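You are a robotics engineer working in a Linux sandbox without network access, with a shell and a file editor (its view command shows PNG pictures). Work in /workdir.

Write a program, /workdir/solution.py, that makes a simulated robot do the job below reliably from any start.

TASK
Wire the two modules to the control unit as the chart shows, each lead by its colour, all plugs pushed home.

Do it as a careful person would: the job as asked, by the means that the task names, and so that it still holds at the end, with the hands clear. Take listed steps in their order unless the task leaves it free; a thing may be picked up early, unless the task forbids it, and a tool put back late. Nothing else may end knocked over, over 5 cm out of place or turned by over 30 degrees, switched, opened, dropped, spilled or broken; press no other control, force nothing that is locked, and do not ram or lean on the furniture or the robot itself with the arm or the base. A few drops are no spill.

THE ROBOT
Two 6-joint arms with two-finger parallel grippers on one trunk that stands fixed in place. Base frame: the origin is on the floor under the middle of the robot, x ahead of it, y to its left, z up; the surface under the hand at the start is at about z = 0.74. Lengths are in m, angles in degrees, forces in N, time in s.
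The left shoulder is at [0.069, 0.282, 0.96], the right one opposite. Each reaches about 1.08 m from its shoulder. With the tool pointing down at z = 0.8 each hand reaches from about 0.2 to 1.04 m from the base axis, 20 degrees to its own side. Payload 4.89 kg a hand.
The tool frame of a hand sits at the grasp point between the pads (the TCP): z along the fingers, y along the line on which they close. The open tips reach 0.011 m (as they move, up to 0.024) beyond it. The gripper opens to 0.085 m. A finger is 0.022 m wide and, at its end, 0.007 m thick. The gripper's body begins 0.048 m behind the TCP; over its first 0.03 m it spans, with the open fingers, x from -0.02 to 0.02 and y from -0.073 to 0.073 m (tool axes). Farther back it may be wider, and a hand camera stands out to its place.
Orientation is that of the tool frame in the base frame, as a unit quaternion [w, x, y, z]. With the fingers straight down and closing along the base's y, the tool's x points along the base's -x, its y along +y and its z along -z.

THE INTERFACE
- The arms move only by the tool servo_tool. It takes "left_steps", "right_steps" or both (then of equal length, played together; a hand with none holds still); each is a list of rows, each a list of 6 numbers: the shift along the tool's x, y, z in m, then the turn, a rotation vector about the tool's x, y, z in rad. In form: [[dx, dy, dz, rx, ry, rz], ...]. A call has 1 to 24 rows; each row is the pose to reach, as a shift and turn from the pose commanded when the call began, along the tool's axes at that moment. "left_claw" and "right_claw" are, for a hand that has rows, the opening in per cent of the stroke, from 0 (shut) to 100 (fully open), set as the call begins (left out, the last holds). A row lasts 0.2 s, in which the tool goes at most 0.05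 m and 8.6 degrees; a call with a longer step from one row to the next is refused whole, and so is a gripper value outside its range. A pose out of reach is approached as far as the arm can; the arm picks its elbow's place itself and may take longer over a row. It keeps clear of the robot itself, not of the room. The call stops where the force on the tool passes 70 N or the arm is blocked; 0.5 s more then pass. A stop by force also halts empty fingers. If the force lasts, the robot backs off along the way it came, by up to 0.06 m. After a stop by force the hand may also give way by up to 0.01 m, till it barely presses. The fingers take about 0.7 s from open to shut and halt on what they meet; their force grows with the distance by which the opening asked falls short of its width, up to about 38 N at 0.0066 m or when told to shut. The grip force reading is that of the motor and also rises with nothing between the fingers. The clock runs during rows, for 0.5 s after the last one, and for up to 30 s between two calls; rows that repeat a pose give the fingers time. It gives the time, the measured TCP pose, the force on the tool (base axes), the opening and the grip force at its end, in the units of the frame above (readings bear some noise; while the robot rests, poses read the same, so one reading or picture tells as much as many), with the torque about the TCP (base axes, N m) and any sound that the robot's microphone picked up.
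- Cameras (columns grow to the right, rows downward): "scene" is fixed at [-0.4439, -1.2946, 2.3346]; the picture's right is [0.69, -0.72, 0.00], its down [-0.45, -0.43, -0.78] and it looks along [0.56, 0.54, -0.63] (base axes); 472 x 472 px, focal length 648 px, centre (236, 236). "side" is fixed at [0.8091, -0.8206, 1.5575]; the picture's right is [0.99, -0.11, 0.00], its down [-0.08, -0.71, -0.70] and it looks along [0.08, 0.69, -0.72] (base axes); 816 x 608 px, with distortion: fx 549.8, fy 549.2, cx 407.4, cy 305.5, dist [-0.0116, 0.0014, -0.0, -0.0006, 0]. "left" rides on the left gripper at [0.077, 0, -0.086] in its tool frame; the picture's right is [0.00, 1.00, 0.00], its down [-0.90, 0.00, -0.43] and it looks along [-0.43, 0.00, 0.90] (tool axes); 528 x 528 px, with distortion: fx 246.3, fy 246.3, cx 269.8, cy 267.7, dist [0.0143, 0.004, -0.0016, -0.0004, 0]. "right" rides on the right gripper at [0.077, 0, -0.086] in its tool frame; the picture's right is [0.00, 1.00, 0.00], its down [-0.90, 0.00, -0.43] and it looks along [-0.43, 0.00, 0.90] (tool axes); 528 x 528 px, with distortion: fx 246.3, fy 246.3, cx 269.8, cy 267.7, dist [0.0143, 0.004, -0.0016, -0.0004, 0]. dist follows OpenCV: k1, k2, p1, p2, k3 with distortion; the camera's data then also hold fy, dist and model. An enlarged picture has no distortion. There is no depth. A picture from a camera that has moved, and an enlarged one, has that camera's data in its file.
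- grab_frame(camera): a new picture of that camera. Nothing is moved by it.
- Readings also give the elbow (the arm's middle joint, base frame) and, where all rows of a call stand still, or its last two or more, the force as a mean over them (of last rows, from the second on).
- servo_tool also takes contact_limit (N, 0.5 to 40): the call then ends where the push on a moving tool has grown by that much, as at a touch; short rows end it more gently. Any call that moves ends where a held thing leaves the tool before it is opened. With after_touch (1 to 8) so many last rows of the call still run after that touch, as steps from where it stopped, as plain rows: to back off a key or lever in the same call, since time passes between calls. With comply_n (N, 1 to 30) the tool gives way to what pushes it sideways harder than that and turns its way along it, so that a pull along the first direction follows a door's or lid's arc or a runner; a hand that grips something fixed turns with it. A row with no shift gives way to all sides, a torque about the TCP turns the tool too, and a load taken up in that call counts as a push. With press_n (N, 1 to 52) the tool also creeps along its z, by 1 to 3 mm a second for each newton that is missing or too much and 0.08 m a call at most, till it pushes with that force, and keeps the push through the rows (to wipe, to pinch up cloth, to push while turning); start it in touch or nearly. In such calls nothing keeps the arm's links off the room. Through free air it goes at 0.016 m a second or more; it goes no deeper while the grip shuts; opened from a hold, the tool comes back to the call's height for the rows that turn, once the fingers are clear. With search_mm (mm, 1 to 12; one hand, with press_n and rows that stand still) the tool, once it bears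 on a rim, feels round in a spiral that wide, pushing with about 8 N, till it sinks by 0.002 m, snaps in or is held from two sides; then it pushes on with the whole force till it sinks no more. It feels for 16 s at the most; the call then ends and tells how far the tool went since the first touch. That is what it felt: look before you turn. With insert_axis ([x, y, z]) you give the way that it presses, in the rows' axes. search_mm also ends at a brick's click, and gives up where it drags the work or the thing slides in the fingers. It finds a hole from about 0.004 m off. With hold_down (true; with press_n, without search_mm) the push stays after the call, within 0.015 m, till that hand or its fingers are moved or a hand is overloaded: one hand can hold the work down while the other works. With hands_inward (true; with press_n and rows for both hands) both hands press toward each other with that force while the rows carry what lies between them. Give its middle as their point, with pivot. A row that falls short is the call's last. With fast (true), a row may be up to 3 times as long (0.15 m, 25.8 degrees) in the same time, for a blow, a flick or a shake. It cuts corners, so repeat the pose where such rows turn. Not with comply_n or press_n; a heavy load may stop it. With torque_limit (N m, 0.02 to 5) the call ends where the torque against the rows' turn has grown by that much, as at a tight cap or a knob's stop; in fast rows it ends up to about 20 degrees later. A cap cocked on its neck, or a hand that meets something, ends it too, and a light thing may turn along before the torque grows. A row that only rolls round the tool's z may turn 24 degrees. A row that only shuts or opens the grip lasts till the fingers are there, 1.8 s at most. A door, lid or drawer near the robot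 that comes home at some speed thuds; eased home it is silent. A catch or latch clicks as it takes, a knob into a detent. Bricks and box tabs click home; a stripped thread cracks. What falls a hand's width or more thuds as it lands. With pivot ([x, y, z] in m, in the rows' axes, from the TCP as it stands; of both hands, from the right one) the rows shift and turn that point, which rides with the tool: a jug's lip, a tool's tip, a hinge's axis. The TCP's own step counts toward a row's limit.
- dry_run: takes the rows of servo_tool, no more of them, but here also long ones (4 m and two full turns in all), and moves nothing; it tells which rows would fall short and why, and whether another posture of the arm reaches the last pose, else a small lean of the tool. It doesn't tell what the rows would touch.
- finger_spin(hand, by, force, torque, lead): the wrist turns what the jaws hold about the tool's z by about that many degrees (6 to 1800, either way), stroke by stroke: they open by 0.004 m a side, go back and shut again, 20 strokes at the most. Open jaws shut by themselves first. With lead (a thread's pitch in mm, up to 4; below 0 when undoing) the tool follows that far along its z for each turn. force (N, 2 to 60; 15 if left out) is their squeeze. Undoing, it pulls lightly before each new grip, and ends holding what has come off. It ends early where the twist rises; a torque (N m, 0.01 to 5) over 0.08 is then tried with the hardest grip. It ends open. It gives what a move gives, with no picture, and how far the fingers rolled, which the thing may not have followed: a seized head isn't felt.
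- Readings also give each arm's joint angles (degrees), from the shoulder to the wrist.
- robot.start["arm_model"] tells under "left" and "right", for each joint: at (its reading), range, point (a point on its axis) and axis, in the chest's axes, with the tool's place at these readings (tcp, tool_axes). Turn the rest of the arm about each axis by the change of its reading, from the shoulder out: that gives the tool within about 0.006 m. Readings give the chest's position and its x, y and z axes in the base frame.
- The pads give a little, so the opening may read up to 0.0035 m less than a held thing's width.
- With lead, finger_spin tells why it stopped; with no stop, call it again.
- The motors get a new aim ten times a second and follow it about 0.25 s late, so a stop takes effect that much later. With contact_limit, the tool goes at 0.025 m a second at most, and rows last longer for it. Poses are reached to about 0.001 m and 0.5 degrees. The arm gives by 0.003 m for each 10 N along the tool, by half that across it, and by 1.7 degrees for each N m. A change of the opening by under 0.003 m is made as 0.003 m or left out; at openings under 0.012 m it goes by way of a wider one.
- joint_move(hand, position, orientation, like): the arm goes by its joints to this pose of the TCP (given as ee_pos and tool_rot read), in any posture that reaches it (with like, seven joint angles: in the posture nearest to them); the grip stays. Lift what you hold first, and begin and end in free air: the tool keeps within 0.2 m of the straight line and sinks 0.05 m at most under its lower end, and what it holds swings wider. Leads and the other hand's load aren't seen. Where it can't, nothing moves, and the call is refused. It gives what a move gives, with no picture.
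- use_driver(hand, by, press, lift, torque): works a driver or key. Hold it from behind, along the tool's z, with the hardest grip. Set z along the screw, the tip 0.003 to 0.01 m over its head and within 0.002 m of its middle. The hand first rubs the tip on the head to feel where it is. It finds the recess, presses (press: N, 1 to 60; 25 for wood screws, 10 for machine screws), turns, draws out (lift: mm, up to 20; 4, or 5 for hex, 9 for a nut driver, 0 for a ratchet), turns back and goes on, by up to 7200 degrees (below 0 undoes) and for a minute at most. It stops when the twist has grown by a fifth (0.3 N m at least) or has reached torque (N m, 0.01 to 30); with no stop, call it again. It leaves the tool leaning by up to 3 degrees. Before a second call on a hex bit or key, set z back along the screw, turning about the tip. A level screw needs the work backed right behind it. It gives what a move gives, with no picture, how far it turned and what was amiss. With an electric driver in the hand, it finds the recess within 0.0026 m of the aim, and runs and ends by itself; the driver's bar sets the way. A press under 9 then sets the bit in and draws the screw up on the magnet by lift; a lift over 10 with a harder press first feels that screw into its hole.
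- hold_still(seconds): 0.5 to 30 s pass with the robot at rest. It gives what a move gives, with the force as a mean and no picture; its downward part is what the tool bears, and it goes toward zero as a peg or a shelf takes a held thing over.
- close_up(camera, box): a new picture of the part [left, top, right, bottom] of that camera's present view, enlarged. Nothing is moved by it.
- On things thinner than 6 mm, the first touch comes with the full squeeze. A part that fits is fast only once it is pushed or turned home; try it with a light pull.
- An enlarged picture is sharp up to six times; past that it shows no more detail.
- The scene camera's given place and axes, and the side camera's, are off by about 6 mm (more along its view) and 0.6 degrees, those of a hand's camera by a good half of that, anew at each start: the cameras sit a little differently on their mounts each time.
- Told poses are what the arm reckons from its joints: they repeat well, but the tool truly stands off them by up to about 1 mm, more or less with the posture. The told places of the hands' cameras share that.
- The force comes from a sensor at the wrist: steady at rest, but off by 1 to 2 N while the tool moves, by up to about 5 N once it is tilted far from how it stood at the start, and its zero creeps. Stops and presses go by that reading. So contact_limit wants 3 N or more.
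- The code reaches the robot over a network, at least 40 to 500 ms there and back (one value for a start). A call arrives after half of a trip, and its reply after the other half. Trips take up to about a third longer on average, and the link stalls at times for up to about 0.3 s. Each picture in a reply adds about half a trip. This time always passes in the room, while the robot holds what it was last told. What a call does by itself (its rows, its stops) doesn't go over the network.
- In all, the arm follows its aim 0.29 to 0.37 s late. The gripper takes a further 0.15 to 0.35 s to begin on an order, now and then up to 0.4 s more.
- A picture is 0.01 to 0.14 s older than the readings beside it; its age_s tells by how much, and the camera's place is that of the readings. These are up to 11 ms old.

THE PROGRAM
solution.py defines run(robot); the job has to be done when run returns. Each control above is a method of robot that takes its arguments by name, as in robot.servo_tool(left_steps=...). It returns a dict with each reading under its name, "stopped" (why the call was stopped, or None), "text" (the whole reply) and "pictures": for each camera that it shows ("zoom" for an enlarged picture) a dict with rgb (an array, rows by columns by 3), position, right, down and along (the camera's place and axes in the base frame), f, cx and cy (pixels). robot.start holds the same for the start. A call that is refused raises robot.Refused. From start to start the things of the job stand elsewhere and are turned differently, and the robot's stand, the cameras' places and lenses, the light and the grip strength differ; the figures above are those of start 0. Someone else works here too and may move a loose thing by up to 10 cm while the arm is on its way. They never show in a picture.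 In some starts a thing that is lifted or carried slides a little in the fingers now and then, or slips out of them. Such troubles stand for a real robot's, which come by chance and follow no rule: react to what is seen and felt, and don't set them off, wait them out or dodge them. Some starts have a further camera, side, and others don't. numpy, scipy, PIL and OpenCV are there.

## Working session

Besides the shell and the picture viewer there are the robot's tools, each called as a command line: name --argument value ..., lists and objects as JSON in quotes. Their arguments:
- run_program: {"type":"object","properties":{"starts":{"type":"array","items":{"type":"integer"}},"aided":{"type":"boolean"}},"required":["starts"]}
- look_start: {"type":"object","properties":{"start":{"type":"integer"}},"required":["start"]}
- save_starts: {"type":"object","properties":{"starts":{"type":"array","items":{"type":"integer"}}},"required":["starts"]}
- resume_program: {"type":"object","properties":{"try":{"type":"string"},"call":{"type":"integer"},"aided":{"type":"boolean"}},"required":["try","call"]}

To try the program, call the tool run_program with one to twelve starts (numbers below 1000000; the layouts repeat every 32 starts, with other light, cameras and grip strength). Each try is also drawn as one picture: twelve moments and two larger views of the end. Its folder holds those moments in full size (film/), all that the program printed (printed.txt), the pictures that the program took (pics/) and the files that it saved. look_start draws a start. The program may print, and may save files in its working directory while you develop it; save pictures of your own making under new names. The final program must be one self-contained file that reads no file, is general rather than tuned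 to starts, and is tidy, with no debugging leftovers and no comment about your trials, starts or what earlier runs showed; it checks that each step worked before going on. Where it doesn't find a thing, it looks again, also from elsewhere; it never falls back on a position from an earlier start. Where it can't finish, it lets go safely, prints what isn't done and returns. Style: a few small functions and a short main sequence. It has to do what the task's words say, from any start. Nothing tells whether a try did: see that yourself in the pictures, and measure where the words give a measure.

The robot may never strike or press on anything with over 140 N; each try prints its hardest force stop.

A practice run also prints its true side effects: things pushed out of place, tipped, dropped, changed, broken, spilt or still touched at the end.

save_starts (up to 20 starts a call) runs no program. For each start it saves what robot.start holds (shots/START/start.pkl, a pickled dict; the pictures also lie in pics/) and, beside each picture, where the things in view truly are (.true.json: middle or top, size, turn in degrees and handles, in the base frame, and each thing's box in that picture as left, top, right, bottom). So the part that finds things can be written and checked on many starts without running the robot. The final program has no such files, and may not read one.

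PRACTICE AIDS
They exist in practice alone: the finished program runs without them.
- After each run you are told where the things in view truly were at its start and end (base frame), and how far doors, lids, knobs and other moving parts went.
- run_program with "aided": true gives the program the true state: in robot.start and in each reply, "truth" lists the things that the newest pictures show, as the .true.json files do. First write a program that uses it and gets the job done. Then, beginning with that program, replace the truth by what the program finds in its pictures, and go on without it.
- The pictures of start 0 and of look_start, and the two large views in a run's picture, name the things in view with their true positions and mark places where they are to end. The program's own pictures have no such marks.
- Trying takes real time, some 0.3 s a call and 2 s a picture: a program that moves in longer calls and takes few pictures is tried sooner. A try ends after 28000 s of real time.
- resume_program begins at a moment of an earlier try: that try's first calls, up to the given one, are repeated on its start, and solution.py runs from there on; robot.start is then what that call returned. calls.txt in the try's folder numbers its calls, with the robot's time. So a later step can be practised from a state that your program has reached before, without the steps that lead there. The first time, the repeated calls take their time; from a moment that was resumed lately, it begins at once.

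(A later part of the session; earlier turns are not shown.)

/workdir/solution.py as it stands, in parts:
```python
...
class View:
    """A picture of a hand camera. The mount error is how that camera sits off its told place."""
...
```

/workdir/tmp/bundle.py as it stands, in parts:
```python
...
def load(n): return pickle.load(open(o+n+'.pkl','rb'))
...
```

View /workdir/runs/008_start0/film.png

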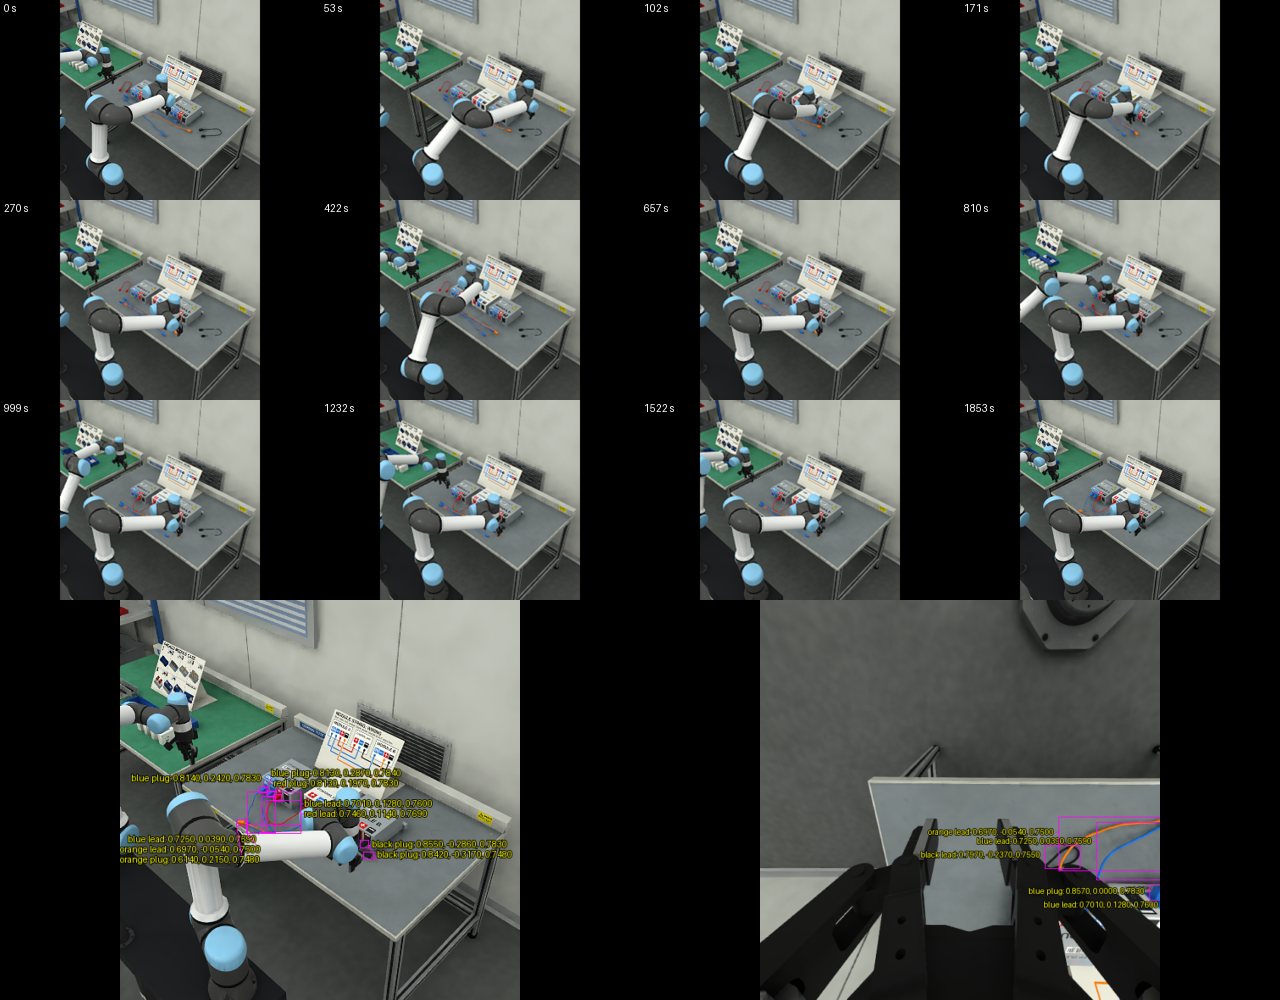

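```bash
cd /workdir; cut -c1-230 runs/008_start0/log.txt | grep -v "push " | tail -n +151 | grep -v "^#[0-9]* survey" | head -120
```

```text
#574 == long lead orange plug for A - 1
the orange plug for A - isn't where it was
#602 == long lead orange plug for A - 2
the orange plug for A - isn't where it was
#630 == long lead orange plug for A - 3
the orange plug for A - isn't where it was
#658 == connect orange plug for A - 0
the orange plug for A - isn't seen
#676 == connect orange plug for A - 1
the orange plug for A - isn't seen
#694 == connect orange plug for A - 2
the orange plug for A - isn't seen
#712 == connect orange plug for A - 3
the orange plug for A - isn't seen
#730 == connect orange plug for A - 4
the orange plug for A - isn't seen
#748 == connect orange plug for A - 5
the orange plug for A - isn't seen
#766 == connect orange plug for B + 0
#770   examine orange plug for B + [753.5 -335.9 750.7|-96 2 -0] [0.8] [([753.5 -336.0 751.8|-96 13 0], 0.95), ([754.1 -333.4 755.6|-97 -21 91], 0.7), ([753.6 -336.2 750.2|-95 3 2], 0.8), ([753.6 -333.3 755.4|-96 -19 85], 0.73)]
#772   second look [753.5 -335.9 752.3|-96 11 0] [0.75 0.88] tilt 15 yaw 0
#775   gripped right 0.0168 off [-0.3 -0.1 -0.5|-0 0 0] [ 0.  -0.3  0.3]
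#778   hold [0.9 0.2 -0.6|-0 1 0] 0.55 width 0.0173
#779   box B [0.8 -0.1 1.2|-0 0 0] 0.35
#782   hold [-0.1 0.2 0.2|0 0 -0] 0.63 width 0.0173
#785   lined up [ 0.8 -0.2 -0.1 -0.3 -5.   1.2]
#797   box B [-0.5 -0.2 1.1|-0 0 0] 0.72
#798   is_home orange plug for B + [-0.7 0.2 1.0|-0 1 -0] 0.97
#798 == long lead blue plug for B IN 0
#807   examine blue plug for B IN [757.9 -283.7 748.5|-89 0 0] [0.95] [([757.9 -283.6 748.7|-89 1 0], 0.95), ([757.4 -278.5 755.6|-89 -1 89], 0.74), ([758.3 -283.7 748.0|-89 -8 5], 0.8), ([757.5 -280.6 752.7|-90 -18 89], 0.73)]
#809   second look [758.0 -283.6 748.3|-89 -9 -1] [0.82 0.77] tilt 15 yaw 0
#812   gripped right 0.0173 off [-0.3 -0.3 1.4|0 -0 0] [0.1 0.5 2.1]
#817   tug [0.0284 0.0005]
#819   examine blue plug for A OUT [668.1 249.4 752.0|94 8 15] [0.94] [([668.1 248.7 753.3|94 10 14], 0.94), ([668.1 245.9 757.4|95 12 105], 0.73), ([668.1 248.8 753.1|94 9 14], 0.94), ([668.7 247.5 754.9|92 -21 72], 0.41)]
#821   second look [668.1 249.6 751.6|94 7 15] [0.94 0.45] tilt 15 yaw 0
#824   gripped left 0.0168 off [-0.2 0.4 -0.3|0 -0 0] [-0.9  0.7  1.1]
#824 == connect blue plug for B IN 0
#826   hold [0.7 -0.1 0.5|0 9 0] 0.48 width 0.0173
#827   box B [1.2 -0.8 1.3|0 0 0] 0.45
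#830   hold [-0.5 0.3 0.5|0 0 0] 0.5 width 0.0173
#834   lined up [-0.1 -0.  -0.1  2.3 -0.6  0.9]
#848   box B [-0.7 -0.2 1.2|0 0 0] 0.73
#849   is_home blue plug for B IN [-0.3 0.2 0.6|-0 1 0] 0.95
#849 == connect blue plug for A OUT 0
#852   hold [-0.1 1.8 0.6|0 0 0] 0.58 width 0.0173
#853   box A [0.2 -0.6 1.1|0 0 0] 0.41
#856   hold [0.5 -0.6 -0.8|0 -1 0] 0.52 width 0.0173
#857   lined up [ 0.1 -0.  -0.  -1.5  4.7  2.9]
#873   box A [0.7 0.7 1.4|-0 0 0] 0.75
#874   is_home blue plug for A OUT [-0.5 -0.3 0.8|0 1 0] 0.95
#874 == long lead blue plug for unit LINK 0
#889   examine blue plug for unit LINK [674.8 -266.7 748.8|-71 1 -0] [0.95] [([674.8 -266.6 749.1|-71 2 -0], 0.97), ([672.6 -261.4 756.8|-71 2 89], 0.77), ([675.4 -267.0 747.7|-71 -9 5], 0.79), ([673.6 -263.9 753.0|-71 -21 88], 0.
#891   second look [674.9 -266.6 748.6|-71 -6 -1] [0.92 0.83] tilt 15 yaw 0
#894   gripped right 0.0168 off [-0.4 0.1 0.3|-0 -0 -0] [ 0.1  0.8 -0.6]
#896   examine blue plug for A IN [696.5 286.2 749.1|84 0 -1] [0.95] [([696.5 286.1 749.3|84 1 -1], 0.95), ([695.7 282.9 753.8|85 5 91], 0.82), ([696.5 286.1 749.3|84 1 -1], 0.95), ([695.8 281.9 755.1|84 -22 83], 0.74)]
#898   second look [696.3 285.7 750.0|84 1 -0] [0.95 0.95] tilt 15 yaw 0
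#901   gripped left 0.0173 off [-0.2 -0.1 -0.2|0 -0 -0] [-0.4  0.9  0.6]
#901 == connect blue plug for unit LINK 0
#903   hold [3.3 0.5 -1.8|0 -9 -0] 0.57 width 0.0168
#904   box unit [1.4 -0.1 1.0|1 0 0] 0.34
#907   hold [-1.0 0.1 1.3|0 2 -0] 0.6 width 0.0168
#908   lined up [-0.5 -0.   0.1  3.9  5.  -4.3]
#925   box unit [0.2 -0.1 1.0|0 0 0] 0.75
#926   is_home blue plug for unit LINK [-0.5 0.1 1.1|0 0 0] 0.97
#926 == connect blue plug for A IN 0
#928   hold [1.5 1.0 0.2|-0 -7 -0] 0.47 width 0.0173
#929   box A [0.1 -0.7 1.4|0 0 0] 0.33
#932   hold [-0.1 -0.1 -0.2|0 -0 -0] 0.59 width 0.0173
#934   lined up [-0.2 -0.   0.  -5.3 -0.5 -3.9]
#949   box A [1.5 1.3 1.5|-1 0 0] 0.67
#950   is_home blue plug for A IN [-0.7 -0.4 0.9|1 1 1] 0.95
Not done: the black plug for unit - isn't home.
Not done: the orange plug for A - isn't home.
#952 real time 2237
```

```bash
cd /workdir; grep -E "push |lined" runs/008_start0/log.txt | head -120; ls runs/008_start0/pics | wc -l; head -30 runs/008_start0/calls.txt | cut -c1-200
```

```text
#386   lined up [ 0.  -0.2 -0.9  2.1  2.4  3.2]
#387     push 4.7 [-4.9 -0.7  0.5] False 0.0168
#388     push 2.9 [-8.8  0.7  2. ] False 0.0168
#389     push 2.3 [-11.7   1.5   2.4] False 0.0168
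#390     push -0.9 [-9.2  1.1  1.7] True 0.0168
#423   lined up [-0.4  0.3 -0.1  7.3  2.4  3.1]
#424     push 8.8 [ 1.2 -1.1  2.1] False 0.0173
#425     push 8.6 [-2.3 -0.3  0.8] False 0.0173
#426     push 7.6 [-5.9  0.1  1.4] False 0.0168
#427     push 6.8 [-10.5  -0.5   1.8] False 0.0168
#428     push 5.4 [-13.8  -0.2   2. ] False 0.0168
#429     push 4.8 [-18.   -0.3   2.4] False 0.0168
#430     push 4.5 [-19.9  -0.1   3.1] False 0.0168
#431     push 0.5 [-15.5  -0.1   1.9] True 0.0168
#534   lined up [ 0.3 -0.1  0.2  3.   1.   5.2]
#535     push 4.8 [-6.4  0.8  1.2] False 0.0168
#536     push 3.9 [-10.9  -0.3   1.5] False 0.0168
#537     push 2.8 [-12.7  -0.4   2. ] False 0.0168
#538     push 2.0 [-17.1  -0.9   2.4] False 0.0168
#539     push 1.7 [-21.8  -1.    2.9] False 0.0168
#540     push 1.3 [-26.7  -1.1   1.9] False 0.0168
#541     push -2.6 [-19.3  -1.4   1.1] True 0.0168
#785   lined up [ 0.8 -0.2 -0.1 -0.3 -5.   1.2]
#786     push 9.1 [0.8 0.7 1.2] False 0.0168
#787     push 8.2 [-2.3  0.   0.2] False 0.0168
#788     push 6.8 [-5.5 -0.5  0.9] False 0.0168
#789     push 5.9 [-6.7 -0.3  1.5] False 0.0168
#790     push 5.1 [-10.5  -0.7   2.4] False 0.0168
#791     push 2.4 [-10.5  -0.5   2.2] False 0.0168
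#792     push 0.4 [-10.3  -0.1   2.3] True 0.0168
#834   lined up [-0.1 -0.  -0.1  2.3 -0.6  0.9]
#835     push 11.8 [ 0.  -0.1  1.7] False 0.0173
#836     push 11.0 [-3.2  1.1  2. ] False 0.0168
#837     push 10.2 [-6.3 -0.2  2.1] False 0.0168
#838     push 7.4 [-5.  -0.2  1.8] False 0.0168
#839     push 6.9 [-8.5 -0.6  2.5] False 0.0168
#840     push 6.3 [-13.2  -0.9   3.3] False 0.0168
#841     push 5.5 [-17.1  -1.6   4. ] False 0.0168
#842     push 2.4 [-12.3  -1.    1.5] False 0.0168
#843     push 0.6 [-15.3  -1.4   1.9] True 0.0168
#857   lined up [ 0.1 -0.  -0.  -1.5  4.7  2.9]
#858     push 9.3 [ 0.  -0.5  1.5] False 0.0168
#859     push 8.8 [-3.9 -0.2  3. ] False 0.0168
#860     push 7.9 [-6.8  0.1  1.8] False 0.0168
#861     push 5.3 [-4.7 -1.5  0.4] False 0.0168
#862     push 5.3 [-11.6  -1.4   2.3] False 0.0168
#863     push 4.6 [-16.2   1.1   2.9] False 0.0168
#864     push 4.5 [-20.3  -0.2   3.7] False 0.0168
#865     push 3.0 [-24.    0.7   1.5] False 0.0168
#866     push 3.0 [-29.3   0.9   2.4] False 0.0168
#867     push 2.8 [-34.8  -0.3   3.6] False 0.0168
#868     push -3.0 [-22.6  -1.   -0.4] True 0.0168
#908   lined up [-0.5 -0.   0.1  3.9  5.  -4.3]
#909     push 9.7 [0.6 0.5 0.3] False 0.0168
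#910     push 10.2 [-3.1 -0.3  1. ] False 0.0168
#911     push 8.8 [-6.8 -0.8  0.7] False 0.0168
#912     push 6.7 [-4.2  0.8  0.3] False 0.0168
#913     push 5.7 [-10.8  -1.4   2.1] False 0.0168
#914     push 5.3 [-14.   -1.2   2.5] False 0.0168
#915     push 5.1 [-19.2  -1.7   3.5] False 0.0168
#916     push 3.9 [-22.2  -2.5   3.6] False 0.0168
#917     push 2.7 [-23.6  -3.3   2. ] False 0.0168
#918     push 2.6 [-29.6  -2.2   2.6] False 0.0168
#919     push 2.6 [-33.8  -2.9   3.2] False 0.0168
#920     push -2.1 [-24.4  -0.8  -0.3] True 0.0168
#934   lined up [-0.2 -0.   0.  -5.3 -0.5 -3.9]
#935     push 9.9 [ 0.6 -0.2  1.2] False 0.0173
#936     push 9.5 [-4.1  0.1  1.4] False 0.0173
#937     push 8.2 [-6.7  0.3  2.4] False 0.0168
#938     push 5.9 [-5.  -1.   1.8] False 0.0168
#939     push 4.8 [-8.8  0.4  2.7] False 0.0168
#940     push 4.6 [-15.3  -0.3   3.7] False 0.0168
#941     push 4.4 [-18.4   0.1   2.5] False 0.0168
#942     push 4.2 [-23.7   0.4   3.4] False 0.0168
#943     push 2.6 [-24.4   0.9   2.9] False 0.0168
#944     push -2.1 [-16.    1.8  -1.3] True 0.0168
606
1 2.2 s servo_tool
2 4.7 s servo_tool
3 4.9 s grab_frame
4 8.0 s servo_tool
5 8.2 s close_up
6 11.1 s servo_tool
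7 11.3 s close_up
8 14.1 s servo_tool
9 14.3 s close_up
10 17.0 s servo_tool
11 17.2 s close_up
12 21.4 s servo_tool
13 24.7 s servo_tool
14 24.9 s grab_frame
15 27.4 s servo_tool
16 27.6 s close_up
17 30.5 s servo_tool
18 30.6 s close_up
19 33.5 s servo_tool
20 33.6 s close_up
21 36.5 s servo_tool
22 36.7 s close_up
23 40.8 s servo_tool
24 41.0 s grab_frame
25 44.0 s servo_tool
26 46.7 s servo_tool
27 46.9 s grab_frame
28 50.0 s servo_tool
29 53.1 s servo_tool
30 53.3 s grab_frame
```

```bash
cd /workdir; ls runs/008_start0/pics | grep png | head -100 | tr '\n' ' '; cat montage.py
```

```text
000_left.png 000_right.png 000_scene.png 000_side.png 003_left.png 006_zoom.png 008_zoom.png 011_zoom.png 013_zoom.png 017_right.png 020_zoom.png 022_zoom.png 025_zoom.png 027_zoom.png 030_right.png 034_left.png 038_right.png 042_left.png 045_zoom.png 047_zoom.png 060_right.png 064_left.png 068_right.png 071_zoom.png 073_zoom.png 085_right.png 089_left.png 093_right.png 095_zoom.png 097_zoom.png 1016_zoom.png 1017_zoom.png 109_right.png 113_left.png 117_zoom.png 120_right.png 124_left.png 128_zoom.png 131_right.png 135_left.png 138_right.png 142_left.png 145_right.png 149_left.png 152_right.png 156_zoom.png 158_zoom.png 169_right.png 173_left.png 176_right.png 180_left.png 183_right.png 187_left.png 190_right.png 193_left.png 196_zoom.png 199_right.png 202_left.png 206_right.png 209_left.png 213_right.png 216_left.png 219_right.png 223_left.png 225_zoom.png 228_right.png 232_left.png 235_right.png 238_left.png 242_right.png 245_left.png 248_right.png 251_left.png 254_zoom.png 256_zoom.png 266_right.png 270_left.png 273_right.png 276_left.png 280_right.png 283_left.png 286_right.png 289_left.png 293_zoom.png 295_zoom.png 305_right.png 309_left.png 312_right.png 315_left.png 318_right.png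 322_left.png 325_right.png 328_left.png 330_zoom.png 332_zoom.png 343_right.png 346_left.png 349_right.png 352_left.png 355_right.png import sys,cv2,numpy as np
def montage(files,out,cols,w=None):
    ims=[cv2.imread(f) if isinstance(f,str) else f for f in files]
    ims=[i for i in ims if i is not None]
    if w: ims=[cv2.resize(i,(w,int(i.shape[0]*w/i.shape[1])),interpolation=cv2.INTER_AREA if w<i.shape[1] else cv2.INTER_CUBIC) for i in ims]
    H=max(i.shape[0] for i in ims);W=max(i.shape[1] for i in ims)
    rows=(len(ims)+cols-1)//cols
    M=np.zeros((rows*H,cols*W,3),np.uint8)
    for k,i in enumerate(ims): M[k//cols*H:k//cols*H+i.shape[0],k%cols*W:k%cols*W+i.shape[1]]=i
    cv2.imwrite(out,M)
if __name__=='__main__':
    montage(sys.argv[4:],sys.argv[1],int(sys.argv[2]),int(sys.argv[3]) or None)
```

```bash
cd /workdir; P=runs/008_start0/pics; python3 montage.py tmp/m.png 3 528 $P/034_left.png $P/064_left.png $P/113_left.png $P/173_left.png $P/270_left.png $P/346_left.png
```

```text
(no output)
```

View /workdir/tmp/m.png

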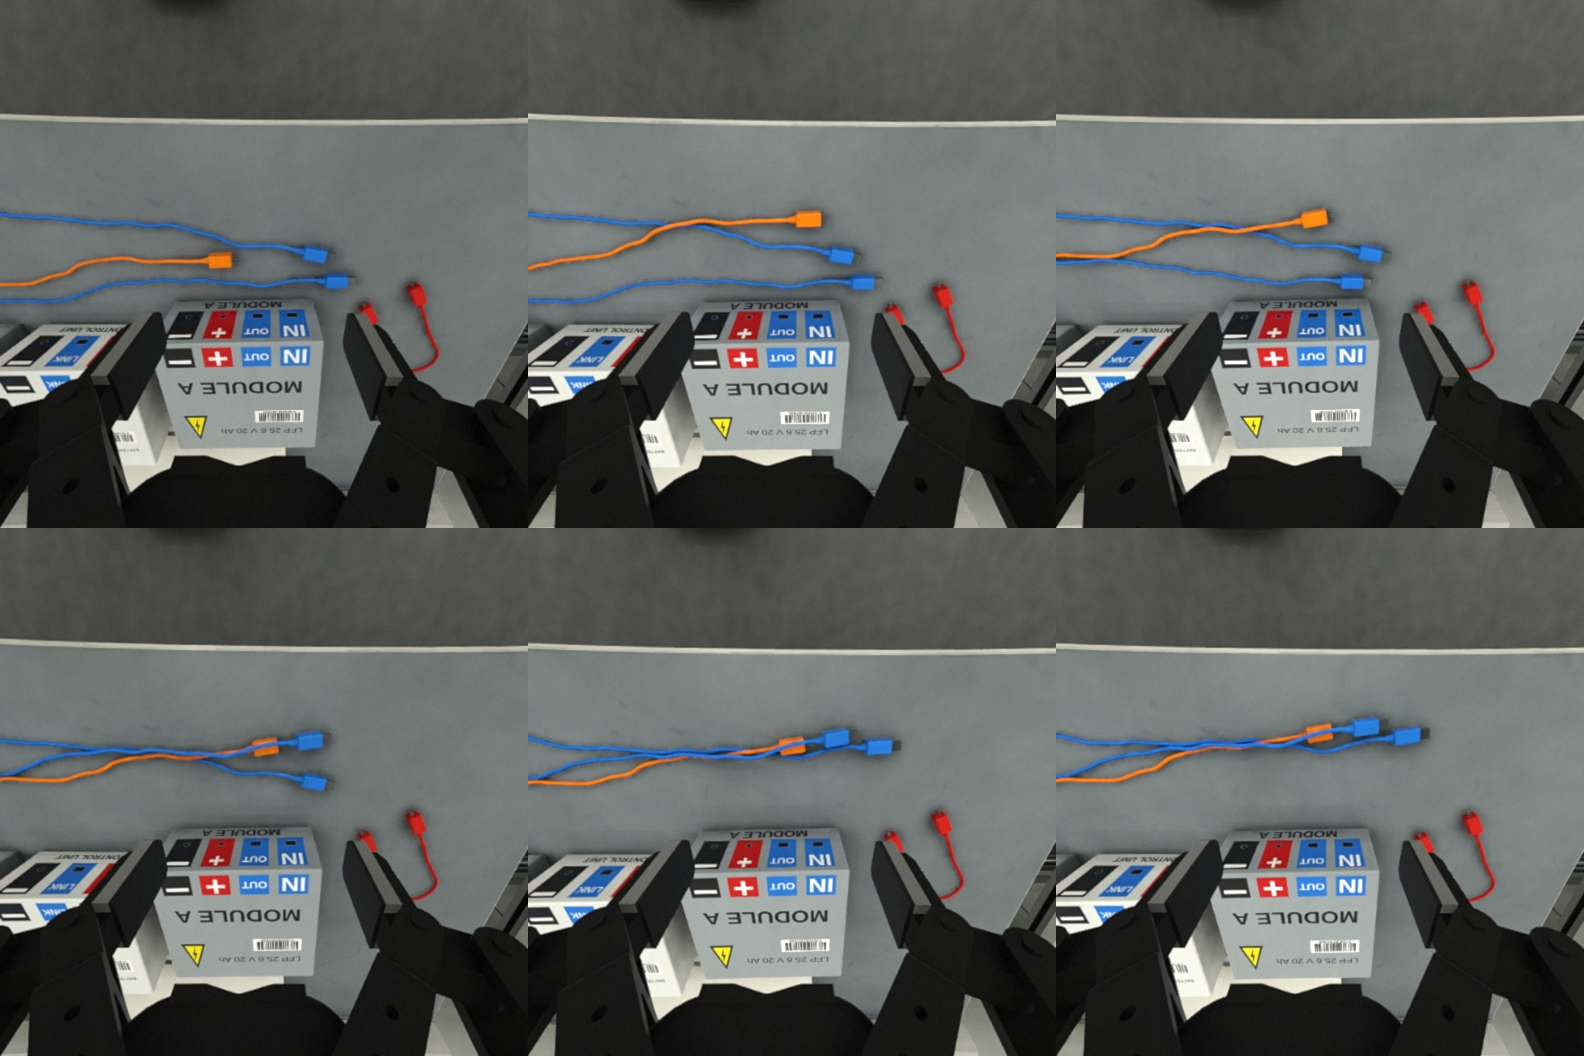

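```bash
cd /workdir; cat > tmp/lay.py <<'E'
import json,glob,numpy as np
for n in range(16):
    things={}
    for f in glob.glob(f'shots/{n}/pics/*.true.json'):
        d=json.load(open(f))
        d=d if isinstance(d,list) else d.get('things',d)
        for t in d:
            p=t.get('middle') or t.get('top')
            things[(t['name'],tuple(p))]=t
    if n==0: print(list(things.values())[0])
    out=[]
    for (name,p),t in things.items():
        if 'plug' in name or 'module' in name or 'unit' in name:
            out.append((name,p,t.get('turn',t.get('yaw'))))
    print(n,'; '.join(f"{a.replace(' plug','').replace(' string module','')} {p[0]*1000:.0f},{p[1]*1000:.0f}" for a,p,y in sorted(out)))
E
python3 tmp/lay.py; cat tmp/t1.py | head -40
```

```text
import sys,pickle,json,time;sys.path.insert(0,'/workdir')
from solution import *
for s in range(0,16,2):
    st=pickle.load(open(f'shots/{s}/start.pkl','rb'))
    for h in ('left','right'):
        v=View(st['pictures'][h],np.zeros(6));th=json.load(open(f'shots/{s}/pics/000_{h}.true.json'))['things']
        t=time.time();o=[]
        for col in NOSE:
            for p,sh in spot_plugs(v,col,((0.6,1.0),(-0.7,0.7)),[]):
                T=[t_ for t_ in th if t_['name']==col+' plug']
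                d=min([(np.hypot(*(np.array(t_['centre'][:2])-p[:2,3])),(heading(p)-t_['yaw']-90+180)%360-180) for t_ in T] or [(1,0)])
                o.append('%s %.0fmm %.0fd %.2f'%(col[:3],d[0]*1000,d[1],sh))
        vis=sum(1 for t_ in th if 'plug' in t_['name'] and 5<v.pixels(np.array(t_['centre']))[0]<523 and v.pixels(np.array(t_['centre']))[1]<285)
        print(s,h[0],vis,o,round(time.time()-t,1),round(find_edge(v,v.pose[1,3]),3))Traceback (most recent call last):
  File "/workdir/tmp/lay.py", line 9, in <module>
    things[(t['name'],tuple(p))]=t
                      ~~~~~^^^
TypeError: 'NoneType' object is not iterable
```

```bash
cd /workdir; cat > tmp/lay.py <<'E'
import json,glob,numpy as np
for n in range(16):
    things={}
    for f in glob.glob(f'shots/{n}/pics/*.true.json'):
        for t in json.load(open(f))['things']:
            p=t.get('centre') or t.get('top')
            if p: things[(t['name'],tuple(p))]=t
    if n==0: print(list(things.values())[0]); print(set(k[0] for k in things))
    u=[p for (name,p) in things if 'control' in name or 'unit' in name]
    out=[]
    for (name,p),t in things.items():
        if 'plug' in name or 'module' in name or 'unit' in name:
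            out.append((name,p,t.get('yaw')))
    print(n,'; '.join(f"{a.replace(' plug','').replace(' string module','')[:5]} {p[0]*1000:.0f},{p[1]*1000:.0f}" for a,p,y in sorted(out)))
E
python3 tmp/lay.py
```

```text
{'name': 'red lead', 'centre': [0.912, 0.479, 0.744], 'corners': [[0.865, 0.413, 0.748], [0.963, 0.478, 0.742], [0.939, 0.529, 0.742], [0.831, 0.474, 0.748]], 'top_z': 0.748, 'box': [313, 344, 354, 380]}
{'red plug', 'black plug', 'first string module', 'blue plug', 'blue lead', 'orange plug', 'orange lead', 'red lead', 'black lead'}
0 black 873,-489; black 917,-434; blue 671,-252; blue 751,316; blue 790,349; blue 847,-220; first 925,222; orang 761,191; orang 840,-372; red 811,463; red 846,402
1 black 846,-368; black 877,-431; blue 697,-123; blue 712,449; blue 770,431; blue 795,-142; orang 653,-284; orang 744,278; red 826,500; red 834,430; secon 952,-162
2 black 934,-380; black 970,-320; blue 649,-184; blue 680,388; blue 760,475; blue 779,-97; first 957,321; orang 729,-270; orang 816,294; red 888,472; red 919,535
3 black 791,-469; black 805,-400; blue 666,-363; blue 695,209; blue 780,-241; blue 820,330; orang 715,-390; orang 823,167; red 935,439; red 960,374; secon 923,-217
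4 black 846,-459; black 870,-524; blue 648,325; blue 684,-247; blue 744,339; blue 830,-228; orang 709,-444; orang 742,124; red 891,321; red 905,389
5 black 887,-398; black 894,-468; blue 661,236; blue 681,-337; blue 748,354; blue 778,-219; orang 730,-347; orang 732,222; red 868,355; red 868,425
6 black 905,-442; black 944,-384; blue 709,273; blue 717,396; blue 787,-295; blue 817,-163; orang 754,-391; orang 823,174; red 857,405; red 877,473
7 black 861,-360; black 888,-425; blue 657,408; blue 696,-357; blue 720,-160; blue 796,207; orang 665,-242; orang 734,320; red 786,394; red 802,462
8 black 800,-544; black 802,-474; blue 633,-451; blue 691,119; blue 764,212; blue 782,-360; orang 708,-381; orang 727,188; red 812,333; red 835,267
9 black 775,-359; black 811,-299; blue 682,-28; blue 694,-233; blue 791,332; blue 821,527; first 947,319; orang 710,-315; orang 808,246; red 917,535; red 936,468
10 black 762,-499; black 805,-443; blue 683,283; blue 706,-290; blue 741,275; blue 796,-295; orang 682,-411; orang 785,148; red 828,413; red 832,344
11 black 908,-383; black 915,-453; blue 659,-245; blue 681,328; blue 810,-303; blue 812,270; orang 760,304; orang 762,-265; red 936,359; red 946,428
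12 black 765,-347; black 801,-408; blue 669,-218; blue 675,-323; blue 676,355; blue 814,225; first 965,260; orang 753,340; orang 801,-221; red 906,438; red 934,502
13 black 812,-396; black 816,-466; blue 771,377; blue 774,-196; blue 803,-296; blue 837,276; orang 677,-259; orang 744,307; red 885,415; red 923,356; secon 957,-211
14 black 928,-412; black 969,-469; blue 677,-262; blue 687,311; blue 762,353; blue 794,-219; first 928,224; orang 678,230; orang 795,-328; red 837,367; red 846,437
15 black 920,-460; black 940,-393; blue 665,303; blue 675,-270; blue 767,363; blue 811,-209; orang 763,206; orang 764,-363; red 812,461; red 848,401
```

```bash
cd /workdir; cat > tmp/t2.py <<'E'
import sys,pickle,json,time,glob;sys.path.insert(0,'/workdir')
from solution import *
from PIL import Image
st=pickle.load(open('shots/0/start.pkl','rb'))
print([j for j in st['arm_model']['left']['range']])
def load(f,err):
    d=json.load(open(f[:-4]+'.json')); d['rgb']=np.array(Image.open(f).convert('RGB')); return View(d,err)
errs={'left':np.array([8.8,0.6,0.4,1.7,-6.4,-3.3])/1000,'right':np.array([-1.8,4,-1.3,-.8,-1.4,-10.4])/1000}
print(json.load(open('runs/008_start0/pics/034_left.json')))
E
python3 tmp/t2.py; P=runs/008_start0/pics; ls $P | grep png | sed -n '100,175p' | tr '\n' ' '
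```

```text
[[-170.0, 170.0], [-95.0, 112.0], [0.0, 0.0], [2.0, 164.0], [-66.0, 273.0], [-170.0, 170.0], [-175.0, 175.0]]
{'position': [0.6277, 0.2506, 1.0497], 'right': [-0.0006, 1.0, -0.0009], 'down': [0.9029, 0.001, 0.4298], 'along': [0.4298, -0.0005, -0.903], 'f': 246.3, 'cx': 269.8, 'cy': 267.7, 'fy': 246.3, 'dist': [0.0143, 0.004, -0.0016, -0.0004, 0], 'model': 'radial', 'age_s': 0.026}
355_right.png 359_left.png 362_right.png 365_left.png 368_zoom.png 370_zoom.png 381_right.png 384_left.png 387_right.png 390_left.png 394_right.png 397_left.png 399_left.png 401_left.png 403_left.png 405_left.png 407_zoom.png 409_zoom.png 420_left.png 422_zoom.png 424_zoom.png 429_zoom.png 430_zoom.png 433_zoom.png 447_zoom.png 448_zoom.png 451_left.png 453_left.png 455_left.png 457_left.png 460_right.png 464_zoom.png 466_zoom.png 471_zoom.png 472_zoom.png 475_zoom.png 489_zoom.png 490_zoom.png 493_left.png 495_left.png 498_left.png 500_left.png 502_left.png 504_left.png 506_zoom.png 509_left.png 511_left.png 513_zoom.png 516_left.png 518_left.png 520_zoom.png 524_left.png 526_left.png 528_zoom.png 531_left.png 533_left.png 535_zoom.png 538_left.png 540_left.png 542_left.png 544_left.png 546_left.png 549_left.png 551_left.png 553_left.png 556_right.png 558_right.png 560_zoom.png 562_zoom.png 573_right.png 577_zoom.png 579_zoom.png 585_zoom.png 586_zoom.png 589_zoom.png 603_zoom.png 
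```

```bash
cd /workdir; P=runs/008_start0/pics; ls $P | grep png | tail -n 42 | tr '\n' ' '; python3 montage.py tmp/m.png 3 528 $P/420_left.png $P/451_left.png $P/464_zoom.png $P/490_zoom.png $P/573_right.png $P/604_zoom.png
```

```text
834_zoom.png 836_zoom.png 842_zoom.png 843_zoom.png 847_zoom.png 862_zoom.png 863_zoom.png 866_right.png 869_left.png 872_zoom.png 874_zoom.png 879_left.png 882_left.png 884_zoom.png 886_zoom.png 891_zoom.png 892_zoom.png 895_zoom.png 914_zoom.png 915_zoom.png 918_zoom.png 919_zoom.png 922_zoom.png 939_zoom.png 940_zoom.png 944_left.png 946_left.png 948_left.png 950_left.png 953_right.png 955_zoom.png 957_zoom.png 962_zoom.png 964_zoom.png 970_zoom.png 971_zoom.png 974_zoom.png 992_zoom.png 993_zoom.png 995_zoom.png 996_zoom.png 999_zoom.png 
```

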